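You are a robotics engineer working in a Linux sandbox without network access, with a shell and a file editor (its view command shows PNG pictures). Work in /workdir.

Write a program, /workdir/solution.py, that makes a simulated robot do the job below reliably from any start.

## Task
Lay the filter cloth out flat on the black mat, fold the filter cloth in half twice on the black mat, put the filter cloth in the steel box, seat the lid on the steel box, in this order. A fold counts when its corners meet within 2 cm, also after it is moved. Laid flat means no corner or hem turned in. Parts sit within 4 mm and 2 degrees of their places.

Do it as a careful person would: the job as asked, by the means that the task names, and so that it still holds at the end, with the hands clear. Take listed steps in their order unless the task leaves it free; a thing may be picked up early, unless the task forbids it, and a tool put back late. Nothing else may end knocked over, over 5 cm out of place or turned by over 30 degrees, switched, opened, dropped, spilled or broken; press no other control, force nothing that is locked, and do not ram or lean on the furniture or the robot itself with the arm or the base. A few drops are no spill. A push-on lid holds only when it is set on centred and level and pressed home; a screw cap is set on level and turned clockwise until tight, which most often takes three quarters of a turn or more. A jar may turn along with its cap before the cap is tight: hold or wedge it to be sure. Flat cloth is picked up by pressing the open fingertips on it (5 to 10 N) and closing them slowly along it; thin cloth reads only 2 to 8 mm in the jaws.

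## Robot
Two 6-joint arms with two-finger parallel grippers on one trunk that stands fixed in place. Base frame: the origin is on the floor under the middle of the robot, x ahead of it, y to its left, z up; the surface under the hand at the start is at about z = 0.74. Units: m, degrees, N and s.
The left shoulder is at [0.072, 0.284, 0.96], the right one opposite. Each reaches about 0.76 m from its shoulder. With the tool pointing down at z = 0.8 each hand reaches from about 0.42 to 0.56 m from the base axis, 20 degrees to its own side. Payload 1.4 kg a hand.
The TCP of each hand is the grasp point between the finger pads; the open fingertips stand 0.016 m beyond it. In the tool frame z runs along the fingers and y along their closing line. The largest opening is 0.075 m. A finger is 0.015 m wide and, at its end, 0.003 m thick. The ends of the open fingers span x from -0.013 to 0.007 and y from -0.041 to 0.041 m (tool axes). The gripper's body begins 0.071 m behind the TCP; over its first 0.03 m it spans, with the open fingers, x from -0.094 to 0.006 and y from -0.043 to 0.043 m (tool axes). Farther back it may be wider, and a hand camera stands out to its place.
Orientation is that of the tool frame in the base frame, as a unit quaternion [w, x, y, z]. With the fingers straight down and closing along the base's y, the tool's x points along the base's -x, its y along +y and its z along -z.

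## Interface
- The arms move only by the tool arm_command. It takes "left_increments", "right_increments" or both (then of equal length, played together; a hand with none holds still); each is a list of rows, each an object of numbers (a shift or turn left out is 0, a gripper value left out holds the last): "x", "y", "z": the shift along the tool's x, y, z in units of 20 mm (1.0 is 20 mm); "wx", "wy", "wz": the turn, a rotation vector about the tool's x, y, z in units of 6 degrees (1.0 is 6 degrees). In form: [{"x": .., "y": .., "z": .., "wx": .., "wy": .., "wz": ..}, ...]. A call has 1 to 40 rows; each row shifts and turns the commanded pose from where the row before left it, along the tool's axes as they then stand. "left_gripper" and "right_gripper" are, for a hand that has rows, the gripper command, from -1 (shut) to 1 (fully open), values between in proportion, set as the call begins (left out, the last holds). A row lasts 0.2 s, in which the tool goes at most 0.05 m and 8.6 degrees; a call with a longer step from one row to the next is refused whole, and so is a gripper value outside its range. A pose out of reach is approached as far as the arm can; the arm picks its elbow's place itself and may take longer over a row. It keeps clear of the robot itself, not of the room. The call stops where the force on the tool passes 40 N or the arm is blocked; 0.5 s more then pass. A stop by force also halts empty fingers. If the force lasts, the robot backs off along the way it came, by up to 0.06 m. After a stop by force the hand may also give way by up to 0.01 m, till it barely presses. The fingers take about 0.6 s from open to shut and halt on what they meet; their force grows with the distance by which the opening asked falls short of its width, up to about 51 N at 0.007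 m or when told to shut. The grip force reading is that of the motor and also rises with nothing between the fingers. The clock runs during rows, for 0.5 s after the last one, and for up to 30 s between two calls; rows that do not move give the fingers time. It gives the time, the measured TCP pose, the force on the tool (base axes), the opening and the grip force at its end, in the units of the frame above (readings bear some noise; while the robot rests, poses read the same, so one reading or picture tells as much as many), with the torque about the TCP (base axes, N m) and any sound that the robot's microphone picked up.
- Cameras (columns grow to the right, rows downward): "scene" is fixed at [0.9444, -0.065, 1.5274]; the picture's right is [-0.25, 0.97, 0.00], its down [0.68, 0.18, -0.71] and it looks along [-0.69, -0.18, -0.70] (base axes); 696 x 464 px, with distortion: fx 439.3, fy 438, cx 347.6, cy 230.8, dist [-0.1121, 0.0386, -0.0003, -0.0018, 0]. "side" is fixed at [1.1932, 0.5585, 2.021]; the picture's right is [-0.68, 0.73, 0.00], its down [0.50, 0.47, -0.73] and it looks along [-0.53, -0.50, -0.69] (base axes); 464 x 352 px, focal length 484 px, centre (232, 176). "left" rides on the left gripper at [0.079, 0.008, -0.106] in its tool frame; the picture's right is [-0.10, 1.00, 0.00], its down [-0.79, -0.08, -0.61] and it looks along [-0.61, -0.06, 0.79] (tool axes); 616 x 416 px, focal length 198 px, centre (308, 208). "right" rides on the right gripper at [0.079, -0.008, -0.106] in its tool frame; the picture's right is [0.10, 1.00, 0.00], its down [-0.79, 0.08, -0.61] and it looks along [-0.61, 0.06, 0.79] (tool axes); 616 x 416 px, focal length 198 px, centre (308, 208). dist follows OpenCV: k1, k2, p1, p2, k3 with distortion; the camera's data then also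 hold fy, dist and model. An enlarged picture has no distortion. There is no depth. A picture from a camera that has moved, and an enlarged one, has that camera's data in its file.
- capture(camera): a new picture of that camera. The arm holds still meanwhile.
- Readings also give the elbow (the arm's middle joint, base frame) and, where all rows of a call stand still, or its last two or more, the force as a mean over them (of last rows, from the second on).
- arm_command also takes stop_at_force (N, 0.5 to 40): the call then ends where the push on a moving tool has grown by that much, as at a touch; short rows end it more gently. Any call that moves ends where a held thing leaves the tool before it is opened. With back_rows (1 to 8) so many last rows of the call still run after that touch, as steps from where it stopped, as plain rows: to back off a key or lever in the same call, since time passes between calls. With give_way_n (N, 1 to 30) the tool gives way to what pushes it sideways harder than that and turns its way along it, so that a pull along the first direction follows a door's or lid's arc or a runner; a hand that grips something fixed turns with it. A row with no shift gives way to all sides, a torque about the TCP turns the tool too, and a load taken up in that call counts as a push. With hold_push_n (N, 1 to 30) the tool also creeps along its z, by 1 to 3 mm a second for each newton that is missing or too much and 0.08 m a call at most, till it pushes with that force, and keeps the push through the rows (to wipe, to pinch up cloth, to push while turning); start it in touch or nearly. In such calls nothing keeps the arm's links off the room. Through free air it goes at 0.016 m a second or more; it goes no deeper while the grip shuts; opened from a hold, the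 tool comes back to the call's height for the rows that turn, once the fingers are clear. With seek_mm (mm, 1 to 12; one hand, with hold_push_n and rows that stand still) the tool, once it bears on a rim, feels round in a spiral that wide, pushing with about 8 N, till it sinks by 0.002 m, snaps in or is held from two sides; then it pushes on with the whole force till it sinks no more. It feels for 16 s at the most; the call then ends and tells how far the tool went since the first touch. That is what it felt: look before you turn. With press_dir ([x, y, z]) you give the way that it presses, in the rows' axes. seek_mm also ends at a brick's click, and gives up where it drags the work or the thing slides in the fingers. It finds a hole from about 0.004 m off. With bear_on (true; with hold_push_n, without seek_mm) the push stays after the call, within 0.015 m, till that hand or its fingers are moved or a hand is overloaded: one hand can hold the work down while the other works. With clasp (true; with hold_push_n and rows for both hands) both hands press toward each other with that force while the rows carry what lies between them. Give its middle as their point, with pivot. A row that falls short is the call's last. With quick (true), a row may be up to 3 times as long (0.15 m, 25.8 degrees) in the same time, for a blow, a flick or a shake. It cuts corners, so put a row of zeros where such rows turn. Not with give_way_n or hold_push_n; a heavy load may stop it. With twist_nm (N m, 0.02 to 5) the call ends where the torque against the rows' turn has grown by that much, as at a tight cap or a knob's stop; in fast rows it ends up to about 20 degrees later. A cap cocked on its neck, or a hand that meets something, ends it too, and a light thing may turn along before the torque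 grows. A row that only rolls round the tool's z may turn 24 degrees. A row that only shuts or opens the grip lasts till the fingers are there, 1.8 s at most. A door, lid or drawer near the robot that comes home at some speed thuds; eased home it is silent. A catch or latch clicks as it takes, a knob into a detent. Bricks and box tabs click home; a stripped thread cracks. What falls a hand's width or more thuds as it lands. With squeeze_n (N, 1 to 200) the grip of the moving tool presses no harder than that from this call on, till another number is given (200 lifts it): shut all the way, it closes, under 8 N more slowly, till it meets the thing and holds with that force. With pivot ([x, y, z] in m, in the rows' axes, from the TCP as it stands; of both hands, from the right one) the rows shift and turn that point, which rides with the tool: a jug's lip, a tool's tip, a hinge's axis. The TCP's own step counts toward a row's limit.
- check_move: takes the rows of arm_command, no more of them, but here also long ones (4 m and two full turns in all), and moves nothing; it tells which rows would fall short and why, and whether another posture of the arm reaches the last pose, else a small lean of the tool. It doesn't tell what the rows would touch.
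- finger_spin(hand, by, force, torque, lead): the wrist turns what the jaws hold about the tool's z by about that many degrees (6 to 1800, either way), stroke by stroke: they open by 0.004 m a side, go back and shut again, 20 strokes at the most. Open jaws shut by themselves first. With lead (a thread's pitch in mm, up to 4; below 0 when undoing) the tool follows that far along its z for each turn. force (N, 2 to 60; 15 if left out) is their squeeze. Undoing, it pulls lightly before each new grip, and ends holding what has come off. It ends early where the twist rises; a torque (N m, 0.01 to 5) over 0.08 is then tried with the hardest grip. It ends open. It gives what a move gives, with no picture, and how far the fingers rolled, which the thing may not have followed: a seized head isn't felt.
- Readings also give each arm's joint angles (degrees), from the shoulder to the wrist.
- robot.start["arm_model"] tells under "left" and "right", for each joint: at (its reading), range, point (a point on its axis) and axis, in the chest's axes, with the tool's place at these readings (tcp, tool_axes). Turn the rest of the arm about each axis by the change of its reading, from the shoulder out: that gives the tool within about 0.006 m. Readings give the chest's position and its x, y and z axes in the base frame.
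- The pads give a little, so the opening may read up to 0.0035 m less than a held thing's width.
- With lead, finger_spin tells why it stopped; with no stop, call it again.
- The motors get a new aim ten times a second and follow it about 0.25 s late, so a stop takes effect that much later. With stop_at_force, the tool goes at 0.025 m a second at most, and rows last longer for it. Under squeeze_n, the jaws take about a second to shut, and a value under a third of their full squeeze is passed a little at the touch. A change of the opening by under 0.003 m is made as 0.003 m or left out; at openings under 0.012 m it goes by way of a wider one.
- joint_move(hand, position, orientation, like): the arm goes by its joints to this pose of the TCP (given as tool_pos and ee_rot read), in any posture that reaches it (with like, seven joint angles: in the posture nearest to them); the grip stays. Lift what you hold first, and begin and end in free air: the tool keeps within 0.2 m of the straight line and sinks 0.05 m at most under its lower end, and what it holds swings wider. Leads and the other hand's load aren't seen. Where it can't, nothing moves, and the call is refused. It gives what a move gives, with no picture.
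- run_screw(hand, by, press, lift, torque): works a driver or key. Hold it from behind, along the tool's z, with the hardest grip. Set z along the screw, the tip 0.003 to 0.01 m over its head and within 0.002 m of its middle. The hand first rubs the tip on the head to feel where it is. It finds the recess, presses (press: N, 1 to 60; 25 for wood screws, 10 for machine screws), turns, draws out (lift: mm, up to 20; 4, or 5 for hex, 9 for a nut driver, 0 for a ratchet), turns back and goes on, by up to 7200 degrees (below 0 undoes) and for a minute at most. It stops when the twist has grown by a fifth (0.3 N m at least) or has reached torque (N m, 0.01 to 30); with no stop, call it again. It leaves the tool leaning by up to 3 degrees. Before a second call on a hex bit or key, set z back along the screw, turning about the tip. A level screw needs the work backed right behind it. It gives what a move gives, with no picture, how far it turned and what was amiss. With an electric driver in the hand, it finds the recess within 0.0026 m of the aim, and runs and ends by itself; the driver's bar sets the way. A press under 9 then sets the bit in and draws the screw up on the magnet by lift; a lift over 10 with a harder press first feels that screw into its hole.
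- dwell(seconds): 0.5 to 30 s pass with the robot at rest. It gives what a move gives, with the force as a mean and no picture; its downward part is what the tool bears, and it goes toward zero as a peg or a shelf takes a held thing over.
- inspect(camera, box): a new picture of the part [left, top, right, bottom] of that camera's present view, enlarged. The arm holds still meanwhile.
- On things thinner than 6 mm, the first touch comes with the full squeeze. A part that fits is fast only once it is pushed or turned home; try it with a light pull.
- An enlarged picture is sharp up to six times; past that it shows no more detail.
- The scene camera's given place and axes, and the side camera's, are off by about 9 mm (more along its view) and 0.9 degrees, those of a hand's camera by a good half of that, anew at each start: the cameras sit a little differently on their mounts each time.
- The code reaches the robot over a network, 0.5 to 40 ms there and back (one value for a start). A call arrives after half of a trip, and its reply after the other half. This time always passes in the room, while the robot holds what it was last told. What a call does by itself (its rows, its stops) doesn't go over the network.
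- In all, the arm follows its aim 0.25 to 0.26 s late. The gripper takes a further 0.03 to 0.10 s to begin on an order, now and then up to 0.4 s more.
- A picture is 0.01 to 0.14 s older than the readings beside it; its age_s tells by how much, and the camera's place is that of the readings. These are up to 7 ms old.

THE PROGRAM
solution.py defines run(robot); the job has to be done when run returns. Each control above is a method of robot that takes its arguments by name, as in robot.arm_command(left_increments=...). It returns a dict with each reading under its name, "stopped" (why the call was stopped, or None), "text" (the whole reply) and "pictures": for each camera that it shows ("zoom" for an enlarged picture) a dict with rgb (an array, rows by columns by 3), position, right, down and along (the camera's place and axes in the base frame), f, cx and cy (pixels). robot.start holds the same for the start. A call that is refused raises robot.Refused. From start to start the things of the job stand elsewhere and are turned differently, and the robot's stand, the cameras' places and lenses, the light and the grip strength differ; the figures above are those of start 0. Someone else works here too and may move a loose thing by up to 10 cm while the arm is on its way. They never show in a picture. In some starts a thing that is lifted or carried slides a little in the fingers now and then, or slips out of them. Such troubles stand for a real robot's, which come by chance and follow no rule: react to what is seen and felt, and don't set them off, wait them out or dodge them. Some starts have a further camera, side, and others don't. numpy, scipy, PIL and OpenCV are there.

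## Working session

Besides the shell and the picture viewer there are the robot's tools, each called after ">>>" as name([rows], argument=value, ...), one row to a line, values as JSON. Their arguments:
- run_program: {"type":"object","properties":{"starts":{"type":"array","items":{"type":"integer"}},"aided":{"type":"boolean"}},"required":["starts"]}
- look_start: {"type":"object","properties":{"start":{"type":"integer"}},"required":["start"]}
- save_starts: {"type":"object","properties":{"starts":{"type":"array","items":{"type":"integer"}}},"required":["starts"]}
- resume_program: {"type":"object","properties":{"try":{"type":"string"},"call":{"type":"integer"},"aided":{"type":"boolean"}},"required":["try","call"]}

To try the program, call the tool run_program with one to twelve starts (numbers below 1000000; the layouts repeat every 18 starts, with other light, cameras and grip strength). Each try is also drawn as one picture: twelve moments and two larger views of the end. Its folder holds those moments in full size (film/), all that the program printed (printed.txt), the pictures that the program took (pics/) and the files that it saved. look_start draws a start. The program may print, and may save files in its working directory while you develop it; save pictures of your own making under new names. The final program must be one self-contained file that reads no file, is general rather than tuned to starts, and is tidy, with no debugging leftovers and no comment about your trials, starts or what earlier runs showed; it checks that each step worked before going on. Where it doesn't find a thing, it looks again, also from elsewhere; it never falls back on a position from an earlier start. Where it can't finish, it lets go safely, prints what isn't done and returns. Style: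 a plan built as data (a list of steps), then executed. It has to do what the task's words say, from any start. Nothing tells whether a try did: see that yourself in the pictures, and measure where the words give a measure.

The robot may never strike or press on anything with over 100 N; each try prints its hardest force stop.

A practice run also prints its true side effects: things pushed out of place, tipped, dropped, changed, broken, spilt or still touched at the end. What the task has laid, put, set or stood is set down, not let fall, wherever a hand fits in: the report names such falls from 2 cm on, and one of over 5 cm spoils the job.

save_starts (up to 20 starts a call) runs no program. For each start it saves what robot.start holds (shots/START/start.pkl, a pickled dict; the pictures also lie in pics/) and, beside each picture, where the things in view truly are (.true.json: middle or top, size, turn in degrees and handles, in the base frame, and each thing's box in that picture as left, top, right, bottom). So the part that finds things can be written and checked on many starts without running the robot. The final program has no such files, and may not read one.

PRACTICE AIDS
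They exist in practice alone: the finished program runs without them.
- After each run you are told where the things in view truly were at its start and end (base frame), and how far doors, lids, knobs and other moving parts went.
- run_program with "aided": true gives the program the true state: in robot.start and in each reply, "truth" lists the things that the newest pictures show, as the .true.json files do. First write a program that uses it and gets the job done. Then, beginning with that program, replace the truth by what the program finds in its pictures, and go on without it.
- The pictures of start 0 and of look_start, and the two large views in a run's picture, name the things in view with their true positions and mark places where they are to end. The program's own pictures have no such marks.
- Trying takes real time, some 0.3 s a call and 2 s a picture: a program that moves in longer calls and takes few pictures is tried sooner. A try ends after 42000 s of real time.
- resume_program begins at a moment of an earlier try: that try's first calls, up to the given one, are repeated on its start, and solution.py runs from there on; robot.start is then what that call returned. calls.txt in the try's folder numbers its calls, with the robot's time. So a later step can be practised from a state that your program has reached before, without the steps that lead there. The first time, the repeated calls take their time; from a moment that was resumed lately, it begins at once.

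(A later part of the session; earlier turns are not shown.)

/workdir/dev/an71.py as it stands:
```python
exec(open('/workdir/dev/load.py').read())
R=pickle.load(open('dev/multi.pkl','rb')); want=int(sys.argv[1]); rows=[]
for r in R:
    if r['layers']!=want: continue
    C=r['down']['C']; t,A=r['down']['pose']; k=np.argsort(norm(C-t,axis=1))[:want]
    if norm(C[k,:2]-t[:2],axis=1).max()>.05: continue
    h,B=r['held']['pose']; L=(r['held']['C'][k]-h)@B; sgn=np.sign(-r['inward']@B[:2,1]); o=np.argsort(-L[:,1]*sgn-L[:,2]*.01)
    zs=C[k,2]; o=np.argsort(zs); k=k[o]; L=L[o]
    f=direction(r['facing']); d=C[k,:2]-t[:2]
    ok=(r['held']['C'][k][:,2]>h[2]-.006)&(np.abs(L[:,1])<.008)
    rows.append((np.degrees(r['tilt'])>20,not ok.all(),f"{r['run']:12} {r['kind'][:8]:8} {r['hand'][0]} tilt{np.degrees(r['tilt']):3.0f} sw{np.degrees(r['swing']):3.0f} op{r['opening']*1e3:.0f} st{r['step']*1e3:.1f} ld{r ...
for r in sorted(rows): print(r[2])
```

```bash
cd /workdir; cat src/d_motion.py; cat src/b_pictures.py
```

```text
# ---------------------------------------------------------------- motion

JOINT_SIGNS = {'left': np.array([-1, 1, 1, 1, 1, 1]), 'right': np.array([1, 1, 1, 1, -1, -1])}
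JOINT_STIFFNESS = np.array([80., 80, 80, 10, 10, 10])
JOINT_EASE = np.array([1, 1, 1, 0.5, 0.3, 0.3])
OPEN = 0.075
ROW_TIME = 0.2
GRIPPER_BALLS = np.array([[-0.044, 0, -0.12, 0.04], [-0.066, 0, -0.085, 0.045], [-0.022, 0, -0.085, 0.045],
                          [0.04, 0, -0.105, 0.014], [0.085, 0, -0.112, 0.021], [-0.02, 0, -0.045, 0.032],
                          [-0.008, 0, -0.015, 0.02], [-0.003, 0, 0.005, 0.012]])
PLATE = np.array([[-0.09, -0.432, 0.795], [0.161, 0.432, 0.858]])
PLATE_MARGINS = np.array([0.017, 0.015, 0.017, 0.017, 0.034, 0.035, 0.015, 0.016, 0.038, 0.038, 0.048])
ARM_GAP = 0.02


def grip_axes(facing, tilt=0.0, tilt_heading=None):
    """Tool axes with the camera looking along facing, and the fingers tilted toward tilt_heading."""
    toward = facing if tilt_heading is None else tilt_heading
    return turn(-tilt * np.r_[left_of(direction(toward)), 0]) @ about_z(facing) @ FINGERS_DOWN


def gap_between(balls, others):
    return (norm(balls[:, None, :3] - others[:, :3], axis=2) - balls[:, 3:] - others[:, 3]).min()


def tip_jacobian(q):
    def tip(angles):
        tcp, axes = chain(angles)[3:]
        return tcp + axes @ TCP_TO_TIP
    return np.array([(tip(q + 1e-4 * e) - tip(q)) / 1e-4 for e in np.eye(6)]).T


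class Hand:
    """One arm, addressed by the true pose of the point between its fingertips."""

    def __init__(self, name, survey, start, obstacles):
        self.name, self.survey, self.obstacles = name, survey, obstacles
        self.read(start)
        self.aim = self.q.copy()
        self.goal = self.q.copy()
        self.load, self.support, self.burden = np.zeros(6), np.zeros(6), 0.0
        self.opening, self.astray = OPEN, False

    def read(self, reply):
        angles = np.array(reply[self.name + '_joint angles'])[[0, 1, 3, 4, 5, 6]]
        self.q = rad(angles - [0, 0, 0, 0, 90, 0]) * JOINT_SIGNS[self.name]
        self.width = reply[self.name + '_grip_width']
        self.force = self.survey.stand()[1] @ reply[self.name + '_wrist_force']

    @property
    def foot(self):
        return self.survey.foot_pose(self.name)[0]

    def pose(self, q=None):
        tcp, axes = self.survey.tool_pose(self.name, self.q if q is None else q)
        return tcp + axes @ TCP_TO_TIP, axes

    @property
    def tip(self):
        return self.pose()[0]

    def joints(self, tip, axes):
        return self.survey.joints_for(self.name, tip - axes @ TCP_TO_TIP, axes)

    def crowding(self, q):
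        """How far each part of the hand intrudes on the room kept round the robot, the table and the things on it."""
        balls = self.balls(q)[-11:]
        shift, swing = self.survey.stand()
        centres = (balls[:, :3] - shift) @ swing
        gaps = [norm(centres - np.clip(centres, *PLATE), axis=1) - balls[:, 3] - PLATE_MARGINS,
                norm(balls[3:, :2] - self.foot[:2], axis=1) - balls[3:, 3] - 0.07,
                balls[:-3, 2] - balls[:-3, 3] - MAT_Z - 0.015]
        gaps += [thing.gaps(balls[:-2]) - 0.013 for thing in self.obstacles.values()]
        return np.maximum(-np.concatenate(gaps), 0)

    def can_take(self, q, intrusion=0.0):
        return joint_room(q) > rad(2) and self.crowding(q).max() <= intrusion

    def reach(self, tip, axes, guess=None, hinge=None):
        """Joint angles that put the fingertips there, the axes turned as little as need be, and that about the hinge."""
        def misfit(q):
            place, actual = self.pose(q)
            error = turn_vector(actual @ axes.T)
            error = error if hinge is None else error - 0.7 * (error @ hinge) * hinge
            return np.r_[(place - tip) / 0.0005, error / rad(10), self.crowding(q) / 0.001]

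        low, high = JOINT_LOW + rad(2), JOINT_HIGH - rad(2)
        q = self.joints(tip, axes)
        guess = q if guess is None else guess
        if self.can_take(q) and abs(q[5] - guess[5]) < np.pi:
            return q
        return least_squares(misfit, np.clip(guess, low + 0.01, high - 0.01), bounds=(low, high), ftol=1e-3,
                             max_nfev=60).x

    def shifted(self, q, tip):
        """Joint angles near these that bring the fingertips to this place nearby."""
        for _ in range(3):
            slopes = self.survey.foot_pose(self.name)[1] @ tip_jacobian(q) * JOINT_EASE
            step = slopes.T @ np.linalg.solve(slopes @ slopes.T + 1e-4 * np.eye(3), tip - self.pose(q)[0])
            q = np.clip(q + JOINT_EASE * step, JOINT_LOW - rad(2), JOINT_HIGH + rad(2))
        return q

    def outward(self, xy):
        return heading(np.asarray(xy)[:2] - self.foot[:2])

    def balls(self, q=None):
        """Balls (x, y, z, radius) that cover the arm; the last eight are the hand."""
        q = (self.q if q is None else q) + self.survey.x[self.survey.part[self.name]][:6]
        elbow, joint, wrist, tcp, axes = chain(q)
        motor = wrist + 0.055 * np.cross(about_z(q[0])[:, 1], unit(joint - wrist))
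        centres = np.vstack([np.linspace(0 * elbow, elbow, 6), np.linspace(elbow, joint, 6), wrist, motor,
                             tcp + GRIPPER_BALLS[:, :3] @ axes.T])
        foot, lean = self.survey.foot_pose(self.name)
        return np.c_[foot + centres @ lean.T, np.r_[np.full(14, 0.042), GRIPPER_BALLS[:, 3]]]

    def fingers(self, q, opening):
        """Balls that cover the fingers at this opening."""
        tip, axes = self.pose(q)
        return np.array([np.r_[tip + axes @ [x, side * (opening / 2 + y), z], radius] for side in (1, -1)
                         for x, y, z, radius in ((0, 0, -0.006, 0.008), (-0.004, 0.002, -0.024, 0.012),
                                                 (-0.01, 0.004, -0.045, 0.018))])

    def bearing(self, force, q=None):
        """The joint offsets with which the fingertips exert this force."""
        return tip_jacobian(self.q if q is None else q).T @ (self.survey.stand()[1].T @ force) / JOINT_STIFFNESS

    def aims_along(self, path, load):
        """Joint aims that make the sticking joints follow the path, bear the hand's burden and end with this load."""
        usual = stiction(self.q)
        lead = np.clip(self.aim - self.q - self.load - self.support, -1.8 * usual, 1.8 * usual)
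        ways = first_ways = np.sign(lead)
        surplus = np.maximum(np.abs(lead) - usual, -rad(0.15)) * (np.abs(lead) > 0.6 * usual) * (not self.load.any())
        driven, last, aims = np.zeros(6, bool), self.q, []
        for k, q in enumerate(path):
            moves, presses = np.abs(q - last) > rad(0.1), np.abs(load) > 0.5 * usual
            ways = np.where(presses, np.sign(load), np.where(moves, np.sign(q - last), ways))
            driven, last = driven | moves | presses, np.where(moves, q, last)
            kept = (ways == first_ways) * (np.abs(q - self.q) < rad(15)) * ~presses
            lead = lead + driven * np.clip(ways * (stiction(q) + kept * surplus) - lead, -rad(1.6), rad(1.6))
            share = min((k + 1) / max(len(path) - 1, 1), 1)
            self.support = self.bearing(self.burden * UP, q) if self.burden else np.zeros(6)
            aims.append(q + lead + self.support + self.load + share * (load - self.load))
        return aims


def row_between(before, after):
    """The row that leads from one set of joint angles to another."""
    (tcp, axes), (next_tcp, next_axes) = chain(before)[3:], chain(after)[3:]
    numbers = np.r_[axes.T @ (next_tcp - tcp) / 0.02, turn_vector(axes.T @ next_axes) / rad(6)]
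    return dict(zip(('x', 'y', 'z', 'wx', 'wy', 'wz'), numbers.tolist()))


def row_length(before, after):
    """That row's share of the longest step allowed."""
    numbers = list(row_between(before, after).values())
    return max(norm(numbers[:3]) * 0.02 / 0.049, norm(numbers[3:]) * 6 / 8.4)


def short_steps(before, after):
    """The way between two sets of joint angles for each hand, cut into steps that a row can make."""
    parts = int(np.ceil(max(row_length(a, b) for a, b in zip(before, after))))
    if parts <= 1:
        return [after]
    stops = np.linspace(before, after, parts + 1)
    return [step for a, b in zip(stops, stops[1:]) for step in short_steps(a, b)]


def paced(path):
    """The path (steps by hands by joints), slowed where it is fast and eased in and out."""
    lengths = np.array([max(max(row_length(a, b) for a, b in zip(before, after)), np.abs(after - before).max() / rad(13))
                        for before, after in zip(path, path[1:])])
    gone = np.cumsum(lengths) - lengths / 2
    allowed = np.minimum(np.sqrt(0.04 + np.minimum(0.5 * gone, 0.22 * (lengths.sum() - gone))), 0.86)
    times = np.r_[0, np.cumsum(np.maximum(lengths / allowed, 1))]
    return interp1d(times, path, axis=0)(np.linspace(0, times[-1], int(np.ceil(times[-1] - 0.01)) + 1))


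class Rig:
    """Both arms and all cameras."""

    def __init__(self, robot, survey):
        self.robot, self.survey, self.obstacles, self.time = robot, survey, {}, 0.0
        self.left, self.right = self.hands = [Hand(name, survey, robot.start, self.obstacles) for name in HANDS]

    def other(self, hand):
        return self.right if hand is self.left else self.left

    def hidden(self, view):
        """Where the robot may stand between the camera and the table."""
        mask = np.uint8(~view.clear_of_gripper())
        shift, swing = self.survey.stand()
        plate = np.array([[x, y, z] for x in np.linspace(*PLATE[:, 0], 3) for y in np.linspace(*PLATE[:, 1], 9)
                          for z in PLATE[:, 2]]) @ swing.T + shift
        plate = plate[(plate - view.place) @ view.axes[:, 2] > 0.05]
        if len(plate):
            cv2.fillConvexPoly(mask, cv2.convexHull(np.int32(view.project(plate))), 1)
        for hand in self.hands:
            for ball in hand.balls()[:0 if hand.name == view.camera else None]:
                depth = (ball[:3] - view.place) @ view.axes[:, 2]
                if depth > 0.1:
                    radius = (ball[3] + 0.022) * view.focal[0] * norm(ball[:3] - view.place) / depth ** 2
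                    cv2.circle(mask, tuple(int(n) for n in view.project(ball[:3])), int(radius), 1, -1)
        return mask > 0

    def read(self, reply):
        for hand in self.hands:
            hand.read(reply)
        self.time = reply['time_s']
        return reply

    def anchor(self, hand):
        """Make the pose where the hand is its commanded pose, which is unknown after a row fell short."""
        q = hand.q.copy()
        tcp, axes = chain(q)[3:]
        angles = np.degrees(q * JOINT_SIGNS[hand.name]) + [0, 0, 0, 0, 90, 0]
        with suppress(self.robot.Refused):
            self.read(self.robot.joint_move(hand=hand.name, position=(self.survey.foot[hand.name] + tcp).tolist(),
                                            orientation=np.roll(Rotation.from_matrix(axes).as_quat(), 1).tolist(),
                                            like=np.insert(angles, 2, 0).tolist()))
            hand.aim, hand.astray = q, False
        note('anchor', hand.name, not hand.astray)

    def command(self, steps, **arguments):
        """One call that leads the hands' aims through these steps; its reply, and the number of rows that ran."""
        for hand, aims in steps.items():
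            arguments[hand.name + '_increments'] = [row_between(a, b) for a, b in zip([hand.aim] + aims, aims)]
        reply = self.read(self.robot.arm_command(**arguments))
        short = dict(re.findall(r'(\w+) hand out of reach.*?row (\d+)', reply['text'])) if len(steps) == 2 else {}
        count = min([len(aims)] + [int(row) for row in short.values()])
        for hand, aims in steps.items():
            hand.aim, hand.astray = aims[count - 1], hand.astray or hand.name in short
            if reply['stopped']:
                hand.aim, hand.goal, hand.astray = hand.q.copy(), hand.q.copy(), False
                hand.load, hand.support = np.zeros(6), np.zeros(6)
            if hand.astray and hand.tip[2] > MAT_Z + 0.025:
                self.anchor(hand)
        return reply, count

    def set_jaws(self, openings):
        for hand, opening in openings.items():
            hand.opening = opening
        return {hand.name + '_gripper': float(2 * opening / OPEN - 1) for hand, opening in openings.items()}

    def play(self, paths, openings=None, loads=None, **options):
        """Run joint paths of equal length; False if the robot stopped short of their end."""
        hands, aims = list(paths), []
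        path = paced(np.stack([[hand.q] + list(paths[hand]) for hand in hands], 1))
        for k, hand in enumerate(hands):
            load = (loads or {}).get(hand, np.zeros(6))
            aims.append(hand.aims_along(list(path[1:, k]) + [path[-1, k]], load))
            hand.goal, hand.load = path[-1, k], load
        steps = [np.array([hand.aim for hand in hands])]
        for step in np.stack(aims, 1):
            steps += short_steps(steps[-1], step)
        steps, jaws, setbacks = steps[1:], self.set_jaws(openings or {}), 0
        while steps:
            chunk = (short_steps(np.array([hand.aim for hand in hands]), steps[0]) + steps[1:])
            reply, count = self.command({hand: [step[k] for step in chunk[:40]] for k, hand in enumerate(hands)},
                                        **jaws, **options)
            setbacks += count < len(chunk[:40])
            if reply['stopped'] or 'meet the other arm' in reply['text'] or setbacks > 3:
                return False
            steps, jaws = chunk[count:], {}
        return True

    def skirt(self, before, after, depth=3):
        """The step from one set of joint angles to the next, with more stops where it would cut close by something."""
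        middle = {hand: (before[hand] + q) / 2 for hand, q in after.items()}
        cutting = [hand for hand, q in middle.items() if hand.crowding(q).max() > 0.007]
        if not cutting or not depth:
            return [after]
        for hand in cutting:
            place = (hand.pose(before[hand])[0] + hand.pose(after[hand])[0]) / 2
            middle[hand] = hand.reach(place, hand.pose(middle[hand])[1], middle[hand])
        if any(hand.crowding(middle[hand]).max() > 0.007 for hand in cutting):
            return [after]
        return self.skirt(before, middle, depth - 1) + self.skirt(middle, after, depth - 1)

    def trace(self, routes, speed, rows=1, arcs=False):
        """Joint paths that lead the fingertips in step through lists of joint angles, straight or round the shoulder."""
        steps = [{hand: hand.q for hand in routes}]
        stops = {hand: [(hand.pose(q)[0], q) for q in [hand.q] + route] for hand, route in routes.items()}
        for k in range(len(next(iter(routes.values())))):
            legs = {hand: stop[k] + stop[k + 1] for hand, stop in stops.items()}
            count = max(max(norm(end - tip) / (speed * ROW_TIME), np.abs(end_q - q).max() / rad(12))
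                        for tip, q, end, end_q in legs.values())
            for share in np.linspace(0, 1, max(int(np.ceil(count)), rows) + 1)[1:]:
                step = {}
                for hand, (tip, q, end, end_q) in legs.items():
                    place = tip + share * (end - tip)
                    if arcs:
                        radii = norm(np.array([tip, end])[:, :2] - hand.foot[:2], axis=1)
                        place[:2] = hand.foot[:2] + np.interp(share, [0, 1], radii) * direction(hand.outward(place))
                    step[hand] = hand.shifted(q + share * (end_q - q), place)
                    if share < 1 and hand.crowding(step[hand]).max() > 0.003:
                        step[hand] = hand.reach(place, hand.pose(step[hand])[1], step[hand])
                steps += self.skirt(steps[-1], step)
        return {hand: [step[hand] for step in steps[1:]] for hand in routes}

    def line(self, routes, speed=0.2, rows=1, **extras):
        return self.play(self.trace(routes, speed, rows), **extras)

    def swing(self, goals, **extras):
        """Go to these joint angles by the shortest way."""
        count = int(max(np.abs(q - hand.q).max() / rad(12) for hand, q in goals.items())) + 2
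        return self.play({hand: np.linspace(hand.q, q, count)[1:] for hand, q in goals.items()}, **extras)

    def travel(self, goals, **extras):
        """Go through free air to these joint angles, one hand waiting for the other where they would meet."""
        paths = self.trace({hand: [q] for hand, q in goals.items()}, 0.25, arcs=True)
        count = len(next(iter(paths.values())))
        balls = [[hand.balls(q) for q in [hand.q] + paths.get(hand, [hand.q] * count)] for hand in self.hands]

        def steps(wait):
            return np.clip(np.arange(count + abs(wait) + 1)[:, None] - np.maximum([wait, -wait], 0), 0, count)

        def gap(wait):
            return min(gap_between(balls[0][i], balls[1][j]) for i, j in steps(wait))

        wait = max((0, -count // 2, count // 2, -count, count), key=lambda wait: min(gap(wait), ARM_GAP))
        return self.play({hand: [([hand.q] + paths[hand])[k] for k in ks[1:]]
                          for hand, ks in zip(self.hands, steps(wait).T) if hand in goals}, **extras)

    def settle(self, hands, within=0.003, tries=2):
        """Nudge the joints until the fingertips rest where they were last sent."""
        for _ in range(tries):
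            astray = [hand for hand in hands if norm(hand.tip - hand.pose(hand.goal)[0]) > within]
            if astray:
                self.play({hand: [hand.goal] for hand in astray})

    def grip(self, openings, rows=2, **options):
        """Set the fingers' openings while the arms keep their aim."""
        self.command({hand: [hand.aim] * rows for hand in openings}, **self.set_jaws(openings), **options)

    def rest(self, seconds):
        self.read(self.robot.dwell(seconds=seconds))

    def look(self, camera):
        """A new picture; that of a hand camera is fitted to the mat."""
        for pause in (0, 1.0):
            if pause:
                self.rest(pause)
            view = self.survey.view(camera, self.robot.capture(camera=camera)['pictures'][camera])
            view.registered = camera not in HANDS or self.survey.register(view)
            if view.registered:
                break
        view.hidden = self.hidden(view)
        return view

    def glance(self, hand):
        """A new picture of a hand's camera, placed by the arm's readings alone."""
        return self.survey.view(hand.name, self.robot.capture(camera=hand.name)['pictures'][hand.name])

    def zoom(self, view, points, margin=0.0):
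        """An enlarged picture, from where the view was taken, of the part round these points."""
        spots = np.array([point + margin * np.array([x, y, 0]) for point in points for x in (-1, 1) for y in (-1, 1)])
        pixels, size = view.project(spots), np.array(view.rgb.shape[1::-1])
        span = size * np.clip((np.ptp(pixels, axis=0) / size).max(), 1 / 6, 1)
        corner = np.clip((pixels.min(0) + pixels.max(0) - span) / 2, 0, size - span)
        box = [int(n) for n in np.r_[corner, corner + span]]
        close = self.survey.view(view.camera, self.robot.inspect(camera=view.camera, box=box)['pictures']['zoom'])
        close.place, close.axes = view.place, view.axes
        close.hidden = self.hidden(close)
        return close

    def fixed_views(self, points, margin=0.0):
        """Enlarged pictures of these points from the cameras that stand in the room."""
        return [self.zoom(self.survey.view(*start), points, margin) for start in self.survey.fixed.items()]

    def close_views(self, hands, points, margin):
        """Enlarged pictures of these points from the cameras in the room and those of these hands."""
        return self.fixed_views(points, margin) + [self.zoom(self.look(hand.name), points, margin) for hand in hands]


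# ---------------------------------------------------------------- pictures

WOOD_TINT = np.array([0.225, 0.33])
CLOTH_TINT = np.array([0.06, 0.18])
GRIPPER_TINT = np.array([0.035, 0.035])
GRIPPER_OUTLINE = np.array([[-0.36, -0.22], [-0.86, 0.40], [-0.62, 0.85], [-0.45, 1.1], [0.45, 1.1],
                            [0.62, 0.85], [0.86, 0.40], [0.36, -0.22]])


class View:
    """One picture with its lens and its camera's pose in the mat frame."""

    def __init__(self, camera, data):
        self.camera, self.rgb = camera, data['rgb']
        self.focal = np.array([data['f'], data.get('fy', data['f'])])
        self.centre = np.array([data['cx'], data['cy']])
        self.lens = np.array(data.get('dist', np.zeros(5)), float)
        self.read_place = np.array(data['position'], float)
        self.read_axes = Rotation.from_matrix(np.column_stack([data['right'], data['down'], data['along']])).as_matrix()
        self.place, self.axes = self.read_place, self.read_axes
        self.white = np.zeros(2)
        self.q, self.hidden = None, np.zeros(self.rgb.shape[:2], bool)
        self.logs = np.log(cv2.GaussianBlur(self.rgb.astype(np.float32), (0, 0), 0.8) + 4)

    def project(self, points, pose=None):
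        place, axes = pose or (self.place, self.axes)
        local = (np.asarray(points, float) - place) @ axes
        flat = local[..., :2] / np.maximum(local[..., 2:], 1e-3)
        if self.lens.any():
            k1, k2, p1, p2, k3 = self.lens
            x, y = flat[..., 0], flat[..., 1]
            r2 = np.minimum(x * x + y * y, 2.0)
            gain = 1 + k1 * r2 + k2 * r2 ** 2 + k3 * r2 ** 3
            flat = np.stack([x * gain + 2 * p1 * x * y + p2 * (r2 + 2 * x * x),
                             y * gain + p1 * (r2 + 2 * y * y) + 2 * p2 * x * y], -1)
        return flat * self.focal + self.centre

    def rays(self, pixels):
        pixels = np.asarray(pixels, float)
        flat = (pixels - self.centre) / self.focal
        if self.lens.any():
            flat = cv2.undistortPoints(flat.reshape(-1, 1, 2), np.eye(3), self.lens).reshape(flat.shape)
        return unit(np.concatenate([flat, np.ones_like(flat[..., :1])], -1) @ self.axes.T)

    def on_plane(self, pixels, z=MAT_Z):
        rays = self.rays(pixels)
        return self.place + rays * (z - self.place[2]) / np.minimum(rays[..., 2:], -1e-3)

    def inside(self, pixels, margin=1):
        height, width = self.rgb.shape[:2]
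        return ((pixels > margin) & (pixels < np.array([width, height]) - margin)).all(-1)

    def sample(self, image, pixels):
        return map_coordinates(image, [pixels[..., 1] - 0.5, pixels[..., 0] - 0.5], order=1, mode='nearest')

    def tint(self):
        """Log colour ratios red/green and green/blue, free of the camera's colour cast."""
        return self.logs[..., :2] - self.logs[..., 1:] - self.white.astype(np.float32)

    def wood(self):
        tint = self.tint()
        return (tint[..., 0] > 0.145) & (tint[..., 1] > 0.22) & (tint[..., 0] < 0.36) & (tint[..., 1] < 0.5)

    def grey(self):
        return (np.abs(self.tint() - 0.015) < 0.085).all(-1)

    def clear_of_gripper(self):
        """False where a hand camera may see its own gripper."""
        mask = np.ones(self.rgb.shape[:2], np.uint8)
        if self.q is not None:
            cv2.fillPoly(mask, [np.int32(GRIPPER_OUTLINE * self.focal + self.centre)], 0)
        return mask > 0


class Grid:
    """A raster on a level plane; rows run along x and columns along y."""

    def __init__(self, low, high, step):
        self.low, self.step = np.array(low, float), step
        self.xy = np.stack(np.meshgrid(*[np.arange(a, b, step) for a, b in zip(low, high)], indexing='ij'), -1)

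    def cell(self, xy):
        return (np.asarray(xy)[..., :2] - self.low) / self.step

    def place(self, cell):
        return self.low + np.asarray(cell) * self.step

    def draw(self, view, image, z=MAT_Z, outside=0.0):
        """The image as it would look from straight above, were all of it at height z."""
        points = np.concatenate([self.xy, np.full_like(self.xy[..., :1], z)], -1)
        pixels = (view.project(points) - 0.5).astype(np.float32)
        return cv2.remap(image.astype(np.float32), pixels[..., 0], pixels[..., 1], cv2.INTER_LINEAR,
                         borderValue=(outside,) * 3)

    def read(self, image, xy):
        cell = self.cell(xy)
        return map_coordinates(image.astype(np.float32), [cell[..., 0], cell[..., 1]], order=1, mode='nearest')


def find_mat(view):
    """The mat's middle and turn in the base frame, and the camera's colour cast."""
    grid = Grid((-0.5, -1.2), (1.4, 1.0), 0.01)
    tints = grid.draw(view, view.tint(), outside=-9)[45:135, 50:180].reshape(-1, 2)
    counts, a, b = np.histogram2d(*tints.T, bins=30, range=[[0.05, 0.45], [0.15, 0.55]])
    i, j = np.unravel_index(cv2.GaussianBlur(counts, (0, 0), 1).argmax(), counts.shape)
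    view.white = view.white + np.array([a[i:i + 2].mean(), b[j:j + 2].mean()]) - WOOD_TINT
    wood = view.wood()
    dark = view.grey() & (view.logs[..., 1] < np.median(view.logs[..., 1][wood]) - 0.4)
    wood, dark = grid.draw(view, wood), grid.draw(view, dark)
    best = (-np.inf,)
    for angle in rad(np.arange(-80, 81, 2.5)):
        xy = Grid((-0.62, -0.62), (0.625, 0.625), 0.01).xy @ about_z(angle)[:2, :2]
        beyond = (xy @ SIDE_NORMALS[:, :2].T - TABLE_SIDES).max(-1)
        mat = (np.abs(xy) < MAT_HALF).all(-1)
        wood_shape = ((beyond < 0) & ~mat) * 1.0 - 2.0 * mat - 1.0 * ((beyond > 0.02) & (beyond < 0.08))
        score = (cv2.matchTemplate(wood, np.float32(wood_shape), cv2.TM_CCORR)
                 + cv2.matchTemplate(dark, np.float32(mat), cv2.TM_CCORR))
        cell = np.unravel_index(score.argmax(), score.shape)
        if score[cell] > best[0]:
            best = (score[cell], grid.place(np.array(cell) + 62), angle)
    if best[0] < 2000:
        return None
    return best[1], best[2]


def measure_white(view):
    """Set the view's colour cast from what it shows of the mat and the table; False if too little."""
    xy = Grid((-0.24, -0.45), (0.35, 0.45), 0.01).xy.reshape(-1, 2)
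    pixels = view.project(np.c_[xy, np.full(len(xy), MAT_Z)])
    seen = view.inside(pixels)
    xy, (columns, rows) = xy[seen], pixels[seen].astype(int).T
    tint, clear = view.tint()[rows, columns], view.clear_of_gripper()[rows, columns]
    on_mat = (np.abs(xy) < MAT_HALF - 0.02).all(1) & view.grey()[rows, columns] & clear
    on_wood = (np.abs(xy) > MAT_HALF + 0.02).any(1) & view.wood()[rows, columns]
    casts = np.vstack([tint[on_mat], tint[on_wood] - WOOD_TINT])
    if len(casts) < 150:
        return False
    view.white = view.white + np.median(casts, 0)
    return True


def find_sides(view, reach, table):
    """Points on the sides of the mat (0-3) and the table (4-7), each with its pixel and normal."""
    redness = np.exp(view.logs[..., 0] - view.white[0]) - np.exp(view.logs[..., 2] + view.white[1])
    wood, grey = view.wood().astype(np.float32), view.grey().astype(np.float32)
    clear = view.clear_of_gripper().astype(np.float32)
    steps = np.arange(-reach - 4, reach + 4.1, 0.5)
    found = []
    for side in range(8):
        sides, z = (np.tile(MAT_HALF, 2), MAT_Z) if side < 4 else (table, MAT_Z - 0.002)
        outward, along = SIDE_NORMALS[side % 4], SIDE_NORMALS[(side + 1) % 4]
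        if side >= 4 and view.place @ outward > sides[side % 4] - 0.01:
            continue
        spots = np.linspace(0.015 - sides[(side + 3) % 4], sides[(side + 1) % 4] - 0.015, 32)
        points = outward * sides[side % 4] + spots[:, None] * along + z * UP
        pixels = view.project(points)
        normals = left_of(unit(view.project(points + 1e-3 * along) - pixels))
        to_wood = view.project(points + 1e-3 * outward * (1 if side < 4 else -1)) - pixels
        normals *= np.sign((to_wood * normals).sum(1))[:, None]
        lines = pixels[:, None] + steps[:, None] * normals[:, None]
        value, is_wood, is_grey, usable = (view.sample(image, lines) for image in (redness, wood, grey, clear))
        usable = usable * view.inside(lines)
        fit = is_wood[:, 14:] * is_grey[:, :-14] * usable[:, 14:] * usable[:, :-14]
        rise = (value[:, 8:-6] - value[:, 6:-8]) * (fit > 0.7) / (1 + (steps[7:-7] / reach) ** 2)
        for i in np.flatnonzero((rise.max(1) > 2) & ((points - view.place) @ view.axes[:, 2] > 0.05)):
            k = rise[i].argmax() + 7
            ramp = value[i, k - 5:k + 6]
            if ramp[-1] - ramp[0] > 15:
                offset = steps[k - 5] + 0.5 * (((ramp[-1] - ramp) / (ramp[-1] - ramp[0])).sum() - 0.5)
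                found.append(np.r_[side, points[i], pixels[i] + offset * normals[i], normals[i]])
    return np.array(found).reshape(-1, 8)
```

```bash
cd /workdir; cat dev/build.py; cat dev/load.py; cat dev/xs.py dev/xc.py 2>/dev/null | head -120; cat dev/cond.py
```

```text
# build.py exp.py [run_dir call]...  -> dev solution ; build.py final -> final solution
import sys,glob,pickle,base64,zlib
src=''.join(open(f).read() for f in sorted(glob.glob('/workdir/src/[a-y]_*.py')))
if sys.argv[1]=='final':
    out=''.join(l for l in (src+open('/workdir/src/z_run.py').read()).splitlines(True) if not l.lstrip().startswith(('note(','stage(','stage_')))
else:
    res=None
    if len(sys.argv)>2:
        R=[]
        for run,n in zip(sys.argv[2::2],map(int,sys.argv[3::2])):
            D=pickle.load(open(f'/workdir/runs/{run}/log.pkl','rb'))
            st={k:v for k,v in D['start'].items() if k not in('pictures','text')}; T={t['name']:t for t in st.get('truth') or []}
            for e in D['log']:
                if e['n']<=n: st.update({k:v for k,v in e['reply'].items() if k not in('pictures','text')}); T.update({t['name']:t for t in e['reply'].get('truth') or []})
            st['truth']=list(T.values())
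            if 'mat' not in st: st['mat']=next((t for t in D['start'].get('truth',[]) if t['name']=='black mat'),None)
            R.append((n,D['states'][n],st))
        res=base64.b64encode(zlib.compress(pickle.dumps(R))).decode()
    out=src+open('/workdir/dev/harness.py').read()+f'RESUME={res!r}\n'+open('/workdir/dev/xl.py').read()+open('/workdir/dev/xc.py').read()+open('/workdir/dev/xs.py').read()+open(sys.argv[1]).read()
compile(out,'s','exec');open('/workdir/solution.py','w').write(out)
import sys,pickle,json,time,glob
for f in sorted(glob.glob('/workdir/src/[a-y]_*.py')): exec(compile(open(f).read(),f,'exec'))
np.set_printoptions(precision=3,suppress=True,linewidth=200)
class Log:
    """views of a logged run"""
    def __init__(s,name):
        s.D=pickle.load(open(f'/workdir/runs/{name}/log.pkl','rb')); s.log=s.D['log']; s.by={e['n']:e for e in s.log}
    def survey(s,n):
        k=min(k for k in s.D['states'] if k>=n); sv=Survey.__new__(Survey); sv.__dict__.update(pickle.loads(s.D['states'][k]['survey'])); sv.fixed={k:{**v,'rgb':np.zeros(v['rgb'],np.uint8)} for k,v in getattr(sv,'fixed',{}).items()}; return sv
    def pics(s): return [(e['n'],e['name'],e['args']['camera']) for e in s.log if e['name'] in('capture','inspect')]
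    def view(s,n,register=True):
        e=s.by[n]; cam=e['args']['camera']; p=dict(next(iter(e['reply']['pictures'].values())))
        p['rgb']=cv2.imdecode(np.frombuffer(p['rgb'],np.uint8),1)[:,:,::-1]
        sv=s.survey(n); v=sv.view(cam,p)
        if cam in HANDS and register:
            if e['name']=='capture': v.registered=sv.register(v)
            else:
                m=max(k for k,nm,c in s.pics() if k<n and nm=='capture' and c==cam); w=s.view(m); v.place,v.axes=w.place,w.axes
        v.hidden=s.rig(n,sv).hidden(v)
        return v
    def rig(s,n,sv=None):
        st=dict(s.D['start'])
        for e in s.log:
            if e['n']<=n: st.update({k:v for k,v in e['reply'].items() if k.startswith(('left_','right_'))})
        r=type('R',(),dict(start=st)); return Rig(r,sv or s.survey(n))
    def looks(s):
        'groups of pictures taken without a move between'
        out=[];cur=[]
        for e in s.log:
            if e['name'] in('capture','inspect'): cur.append(e['n'])
            elif cur: out.append(cur);cur=[]
        return out+([cur] if cur else [])
    def rounds(s):
        return [ns for ns in s.looks() if s.by[ns[0]]['name']=='inspect' and s.by[ns[-1]]['name']=='capture' and len(ns)>=3]
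    def corners(s,ns):
        T=next((t for t in map(s.truth,ns) if t),None); return None if T is None else s.to_mat(T['own_corners'])
    def truth(s,n,name='filter cloth'):
        T=s.by[n]['reply'].get('truth') or []; return next((t for t in T if t['name']==name),None)
    def to_mat(s,p):
        m=s.D['extra']['mat'] if s.D.get('extra') else next(t for t in s.D['start']['truth'] if t['name']=='black mat')
        return (np.array(p,float)-[m['top'][0],m['top'][1],0])@about_z(rad(m['yaw']+90))
def sheet(ims,cols,out='/workdir/dev/t.png',w=None):
    if w: ims=[cv2.resize(i,(w,int(round(w*i.shape[0]/i.shape[1]))),interpolation=cv2.INTER_AREA) for i in ims]
    H=max(i.shape[0] for i in ims); W=max(i.shape[1] for i in ims)
    ims=[np.pad(i,((0,H-i.shape[0]),(0,W-i.shape[1]),(0,0))) for i in ims]
    while len(ims)%cols: ims.append(np.zeros_like(ims[0]))
    cv2.imwrite(out,np.vstack([np.hstack(ims[k:k+cols]) for k in range(0,len(ims),cols)])[:,:,::-1])
def top(v,o=None,C=None,low=(-.26,-.24),high=(.24,.46),cs=True):
    g=TABLE_GRID; im=np.ascontiguousarray(g.draw(v,v.rgb,MAT_Z+.001).astype(np.uint8))
    P=lambda p:tuple(int(round(k)) for k in g.cell(p)[::-1])
    if o is not None and len(o.points):
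        cv2.polylines(im,[np.int32(np.round(g.cell(o.points)[:,::-1]))],True,(0,255,0),1)
        for c in (o.corners if cs else []):
            cv2.line(im,P(c.xy),P(c.xy+.02*c.inward),(0,255,255),1); cv2.putText(im,f'{c.doubt:.0f}',P(c.xy-.015*c.inward),0,.45,(255,255,0) if c.doubt<4 else (0,200,255))
    if C is not None:
        for i,p in enumerate(C): cv2.circle(im,P(p),4,(255,0,0),1)
    a,b=g.cell(low).astype(int),g.cell(high).astype(int)
    return np.ascontiguousarray(im[a[0]:b[0],a[1]:b[1]])
REC=[]; RNG=[np.random.default_rng(0)]
def stage_fold(tag,scoops):
    rig=SPY[0].rig; snap(rig,tag,np.mean([s.hand.tip for s in scoops],0)*[1,1,0]+[0,0,MAT_Z+.03],.2,[s.hand for s in scoops])
def vary(s,**k):
    for a,v in k.items(): setattr(s,a,v[RNG[0].integers(len(v))] if isinstance(v,tuple) else v)
    s.aim_at(s.xy); return s
def stage_scoop(tag,scoops):
    spy=SPY[0]
    for s in scoops:
        if isinstance(s,LinePinch): continue
        if tag=='down':
            s.rec=dict(kind=getattr(s,'name',type(s).__name__),hand=s.hand.name,**{k:getattr(s,k) for k in 'xy bisector inward layers opening step lead slide press narrowest tilt facing swing middle pinch'.split()}); REC.append(s.rec); spy.extra=REC
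        d=s.rec[tag]=dict(pose=s.hand.pose(),w=s.hand.width,F=s.hand.force.copy(),q=s.hand.q.copy(),n=spy.n)
        if tag!='ready' and (s.layers>1 or tag!='shut'):
            spy.inspect(camera=s.hand.name,box=[218,120,398,242]); d['pic']=spy.n
            if spy.truth: d['C']=to_mat(spy,fresh_truth('filter cloth')['own_corners'])
            if tag in('held','high') and 'C' in d:
                t,A=d['pose']; k=np.argsort(norm(d['C']-t,axis=1))[:s.layers]; r=s.rec
                note(f"   {tag} {r['kind']} {s.hand.name[0]} sw{np.degrees(s.swing):.0f} op{s.opening*1e3:.0f} st{s.step*1e3:.1f} ld{s.lead*1e3:.0f} sl{s.slide} | w{s.hand.width*1e4:.0f} z{(t[2]-MAT_Z)*1e3:.0f} pinch {(s.pinch-s.xy)@s.inward*1e3:.0f} tool",(d['C'][k]-t)@A)
def caught(s):
    d=s.rec.get('high') or s.rec['held']; t,A=d['pose']; k=np.argsort(norm(d['C']-t,axis=1))[:s.layers]; L=(d['C'][k]-t)@A
    return (d['C'][k][:,2]>t[2]-.006).all() and (np.abs(L[:,1])<.007).all()
def undo(rig,scoops):
    home={s:s.pinch-((s.pinch-s.xy)@s.inward-.015)*s.inward for s in scoops}
    rig.line({s.hand:[s.pose(.004,home[s],1)] for s in scoops},speed=.06)
    rig.grip({s.hand:.016 for s in scoops})
    rig.line({s.hand:[s.pose(.005,home[s]-.024*s.inward),s.pose(.04,home[s]-.024*s.inward)] for s in scoops},speed=.08)
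def flat_truth(job):
    t=fresh_truth('filter cloth'); C=to_mat(SPY[0],t['own_corners']); D=np.sort([norm(C[i]-C[j]) for i in range(4) for j in range(i)])
    note('flaw',float(flaw(job.cloth,job.site)))
    return t['lies_open']>=.97 and D[0]>.3 and job.cloth.quad(job.site.ahead) is not None
def attempt(job,name,act,focus,look=True):
    note('####',name,1); ok=True
    try: act(job)
    except (Failed,job.rig.robot.Refused) as e: print(f'{name}: {e}'); ok=False
    if look or not ok: free_hands(job); job.look(focus)
    return ok
def corners_now():
    return to_mat(SPY[0],fresh_truth('filter cloth')['own_corners'])-[0,0,MAT_Z]
def snap(rig,tag,point,margin=.12,hands=()):
    n=SPY[0].n+1; rig.fixed_views([point],margin)
    for h in hands: rig.glance(h)
    C=corners_now(); note('  snap',tag,f'pic{n}',C,'D',np.sort([norm(C[i]-C[j]) for i in range(4) for j in range(i)]),'tips',*[h.tip-[0,0,MAT_Z] for h in rig.hands],'w',[round(h.width*1e4) for h in rig.hands])
def resumed_job(spy,rig,focus=MAT_FOCUS):
    job=Job(rig); job.box=true_square(spy,'steel box',BOX_HALF,BOX_RIM); job.lid=true_lid(); job.lid.half=LID_HALF; job.lid.height=max(job.lid.height,.008)
    hands=[rig.look(h.name) for h in rig.hands]; steel=rig.fixed_views([at(STEEL_FOCUS)],0.28)
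    job.views=hands+rig.fixed_views([at(focus)],.25); job.cloth=cloth_outline(job.views); job.track(steel+hands)
    return job
import sys,re
for run in sys.argv[1:]:
    out=[]; 
    for l in open(f'/workdir/runs/{run}/notes.txt'):
        m=re.match(r'\[(\d+) (\d+)s\] (.*)',l)
        if not m: out.append(l.rstrip()[:100]); continue
        n,t,s=m.groups()
        if s.startswith('####'):
            w=s.split(); tag={'spread':'S','lay':'M' if 'corners' in s else 'S','find':'F','make':'P','put':'BOX','seat':'LID'}.get(w[1],'F2' if 'again' in s else 'F1'); cur=f'{tag}@{n}'; out.append(cur)
        elif s.startswith('== area'):
            o=re.search(r'open ([\d.]+)',s); D=re.search(r'D (\[.*\])',s)
            if o:
                D=eval(D.group(1)); out[-1]+=f'={float(o.group(1))*100:.0f}'+(f'{D[:2]}' if out[-1].startswith('F1') else f'{D}' if out[-1].startswith(('F2','BOX')) else '')
        elif s.startswith('PRINT'): out[-1]+='<'+s.split(': ')[-1][:28]+'>'
        elif 'aim failed' in s: out[-1]+='(aim)'
        elif s.startswith('!!') and 'out of reach' not in s: out[-1]+='{'+s[3:50]+'}'
        elif s.startswith('taut'): out[-1]+='h'
        elif s.strip().startswith('held'): out[-1]+='.'
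    print(run[3:],' '.join(out).replace(', ',','))
```

```bash
cd /workdir; python3 dev/an71.py 4 2>&1 | cut -c1-230 | tail -32; cat dev/an60.py
```

```text
033_start19  Scoop    r tilt  0 sw  0 op48 st4.0 ld 6 | W in 20 lat -9 z  1 ->d -1  | S in 18 lat  5 z  3 ->d  9  | S in 29 lat  2 z  8 ->d 18  | W in 28 lat -5 z 14 ->d 20  | w41
033_start25  Scoop    r tilt  0 sw  0 op56 st5.5 ld 6 | W in 24 lat-11 z  3 ->d 11  | S in 19 lat -9 z  6 ->d 12  | S in 36 lat-13 z  7 ->d 14  | W in 26 lat  1 z 13 ->d  9  | w36
033_start28  Scoop    r tilt  0 sw  0 op48 st7.0 ld12 | W in 15 lat -4 z  1 ->d  3  | W in 34 lat  2 z 12 ->d 10  | S in 18 lat  0 z 13 ->d 24  | S in 36 lat -2 z 17 ->d 20  | w42
033_start31  Scoop    r tilt  0 sw  0 op48 st5.5 ld12 | S in 16 lat  8 z  3 ->d  5  | W in 18 lat -6 z  5 ->d  8  | W in 25 lat  3 z 12 ->d 11  | S in 25 lat  5 z 13 ->d 24  | w41
033_start33  Scoop    r tilt  0 sw  0 op56 st7.0 ld 6 | W in 29 lat-14 z  1 ->d -0  | S in 15 lat  3 z  5 ->d 17  | S in 28 lat -6 z 10 ->d 20  | W in 21 lat-15 z 10 ->d  6  | w41
033_start35  Scoop    r tilt  0 sw  0 op56 st5.5 ld 6 | W in 22 lat -2 z  1 ->d  1  | S in 23 lat  6 z  3 ->d  3  | W in 26 lat -7 z  8 ->d 14  | S in 34 lat -2 z  9 ->d 19  | w41
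034_start37  Scoop    r tilt  0 sw  0 op50 st5.0 ld12 | W in 14 lat  2 z  1 ->d  0  | S in 18 lat-10 z  2 ->d  6  | W in 31 lat -0 z  6 ->d 18  | S in 13 lat  4 z  7 ->d 18  | w38
034_start48  Scoop    r tilt  0 sw  0 op50 st5.0 ld12 | S in 27 lat-19 z  3 ->d  5  | W in 21 lat  2 z  5 ->d 10  | W in 23 lat 10 z  7 ->d  7  | S in 23 lat -0 z 11 ->d 17  | w30
034_start49  Scoop    r tilt  0 sw  0 op50 st5.0 ld12 | S in  8 lat  0 z  1 ->d  9  | W in 14 lat 15 z  8 ->d 12  | W in 25 lat  9 z  9 ->d 17  | S in 10 lat -3 z 14 ->d 17  | w38
034_start53  Scoop    r tilt  6 sw  0 op50 st5.0 ld12 | S in 13 lat-12 z  1 ->d  5  | W in 15 lat -2 z  4 ->d  4  | S in  7 lat -5 z  4 ->d  6  | W in 21 lat  2 z 10 ->d 24  | w36
033_start25  Scoop    r tilt  0 sw  0 op48 st4.0 ld12 | W in 46 lat -4 z  0 ->d-10 X| W in 19 lat  5 z  1 ->d  2  | S in 30 lat  6 z  1 ->d -8 X| S in  9 lat -9 z 13 ->d 17  | w37
033_start25  Scoop    r tilt  0 sw  0 op48 st5.5 ld 6 | W in 21 lat -7 z  1 ->d  2 X| S in 10 lat -0 z  1 ->d  1  | W in 17 lat 10 z  3 ->d  4  | S in 16 lat -5 z 11 ->d 26  | w37
033_start25  Scoop    r tilt  0 sw  0 op56 st7.0 ld 6 | W in 21 lat  5 z  1 ->d  1  | S in 34 lat 12 z  1 ->d-11 X| W in 52 lat -2 z  1 ->d-17 X| S in  5 lat -1 z  6 ->d 15  | w41
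033_start25  Scoop    r tilt  0 sw  0 op56 st7.0 ld 6 | W in 30 lat -3 z  1 ->d -3 X| S in 17 lat  0 z  1 ->d  2 X| W in 18 lat  8 z  1 ->d  2  | S in  8 lat -4 z 12 ->d 18  | w32
033_start27  Scoop    r tilt  0 sw  0 op48 st7.0 ld 6 | W in 34 lat -6 z  0 ->d-23 X| S in 12 lat -5 z  5 ->d-10 X| W in 25 lat  8 z 10 ->d -3 X| S in 32 lat -3 z 10 ->d 10  | w17
033_start30  Scoop    r tilt  0 sw  0 op48 st4.0 ld 6 | W in 34 lat  1 z  1 ->d -7 X| S in 13 lat  0 z  1 ->d  2  | S in 37 lat-10 z  1 ->d -9 X| W in 24 lat 17 z 10 ->d 22  | w29
033_start30  Scoop    r tilt  0 sw  0 op48 st5.5 ld 6 | S in 64 lat-14 z  1 ->d-33 X| W in 62 lat -3 z  1 ->d-32 X| S in 22 lat-11 z  3 ->d-16 X| W in 25 lat  8 z 12 ->d-10 X| w0
033_start30  Scoop    r tilt  0 sw  0 op48 st7.0 ld 6 | S in 17 lat -6 z  1 ->d-10 X| W in 18 lat  5 z  3 ->d -9 X| S in 12 lat -1 z  5 ->d  5  | W in 25 lat 12 z  7 ->d  6  | w16
033_start30  Scoop    r tilt  0 sw  0 op48 st7.7 ld 6 | S in 20 lat -7 z  1 ->d-18 X| W in 62 lat  1 z  1 ->d-35 X| S in 64 lat-10 z  1 ->d-37 X| W in 23 lat 12 z  8 ->d-10 X| w80
# corner history in layer order (bottom..top), frame: out along the loose corner's diagonal, lateral (toward robot), z
import sys,re,numpy as np
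np.set_printoptions(linewidth=220)
for run in sys.argv[1:]:
    rows=[]; tag=''
    for l in open(f'/workdir/runs/{run}/notes.txt'):
        if '####' in l: tag=l.split('#### ')[1].strip(); continue
        m=re.search(r'(== area|snap \w+).*?(\[\[.*?\]\])',l)
        if m: rows.append((tag,m[1],np.array(eval(m[2]),float),l.split(']')[0][1:]))
    print('##',run); order=None
    for i,(tag,kind,C,n) in enumerate(rows):
        if tag.startswith('fold the cloth in half ') and 'again' not in tag and kind=='== area':
            F=rows[i-1][2]; side=np.sign(C[:,1].mean()-np.mean(F[:,1])); near=F[:,0]<F[:,0].mean(); bottom=(F[:,1]-F[:,1].mean())*side>0
            try: order=[int(np.flatnonzero((near==a)&(bottom==b))[0]) for a,b in((1,0),(1,1),(0,1),(0,0))]
            except IndexError: order=None; continue
            print('  flat z',F[order,2].astype(int),'own',order,'side',side,' F1 (ahead,out,z) near top-bottom',((C[order[1]]-C[order[0]])*[1,side,1]).astype(int),'far',((C[order[2]]-C[order[3]])*[1,side,1]).astype(int))
        elif order and (tag.startswith('fold the cloth in half again') or tag.startswith('put')):
            P=C[order]; u=np.array([-1,side])/2**.5; v=np.array([-1,-side])/2**.5; Q=P[:,:2]-P[:,:2].mean(0)
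            D=max(np.linalg.norm(a-b) for a in P for b in P); Dxy=max(np.linalg.norm((a-b)[:2]) for a in P for b in P)
            print(f'  {n:9}',{'f':'F2 ','p':'BOX'}[tag[0]],f'{kind:9}','out',(Q@u).round().astype(int),'lat',(Q@v).round().astype(int),'z',P[:,2].astype(int),f'D {D:.0f} xy {Dxy:.0f}')
```

```bash
cd /workdir; grep -h "TIP" runs/034_start37/notes.txt | tail -8; grep -n "line l\|line r" runs/034_start37/notes.txt | head; cat dev/sh2.py
```

```text
[190 216s]    TIP 187 4 [-129, 192] [689, -725] own 3 in -0.1 z 1.0 blunt 3.7
[194 216s]    TIP 191 4 [197, 177] [-715, -700] own 0 in 3.8 z 1.0 blunt 6.7
[198 216s]    TIP 195 4 [183, -148] [-678, 735] own 1 in 6.0 z 1.0 blunt 7.7
[202 216s]    TIP 199 4 [-140, -132] [747, 665] own 2 in 0.1 z 2.0 blunt 6.7
72:[208 226s]    line r [1, 1]
76:[218 243s]    line l [2, -2]
78:[222 246s]    line l [-3, 6]
80:[226 250s]    line l [1, 0]
# sh2.py cols w run:n,a-b ... raw pictures from several runs (non-picture calls are skipped)
exec(open('/workdir/dev/load.py').read())
cols,w=int(sys.argv[1]),int(sys.argv[2]); ims=[]; L={}
for a in sys.argv[3:]:
    run,ns=a.split(':'); G=L.setdefault(run,Log(run))
    for n in [k for p in ns.split(',') for k in range(int(p.split('-')[0]),int(p.split('-')[-1])+1)]:
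        if not G.by[n]['reply'].get('pictures'): continue
        p=next(iter(G.by[n]['reply']['pictures'].values())); im=cv2.imdecode(np.frombuffer(p['rgb'],np.uint8),1)[:,:,::-1].copy()
        im=cv2.resize(im,(w,int(w*im.shape[0]/im.shape[1])),interpolation=cv2.INTER_AREA)[:int(w*.7)]
        cv2.putText(im,f"{run[4:]} {n} {G.by[n]['args']['camera']}",(4,16),0,.55,(0,255,255),2); ims.append(im)
sheet(ims,cols)
```

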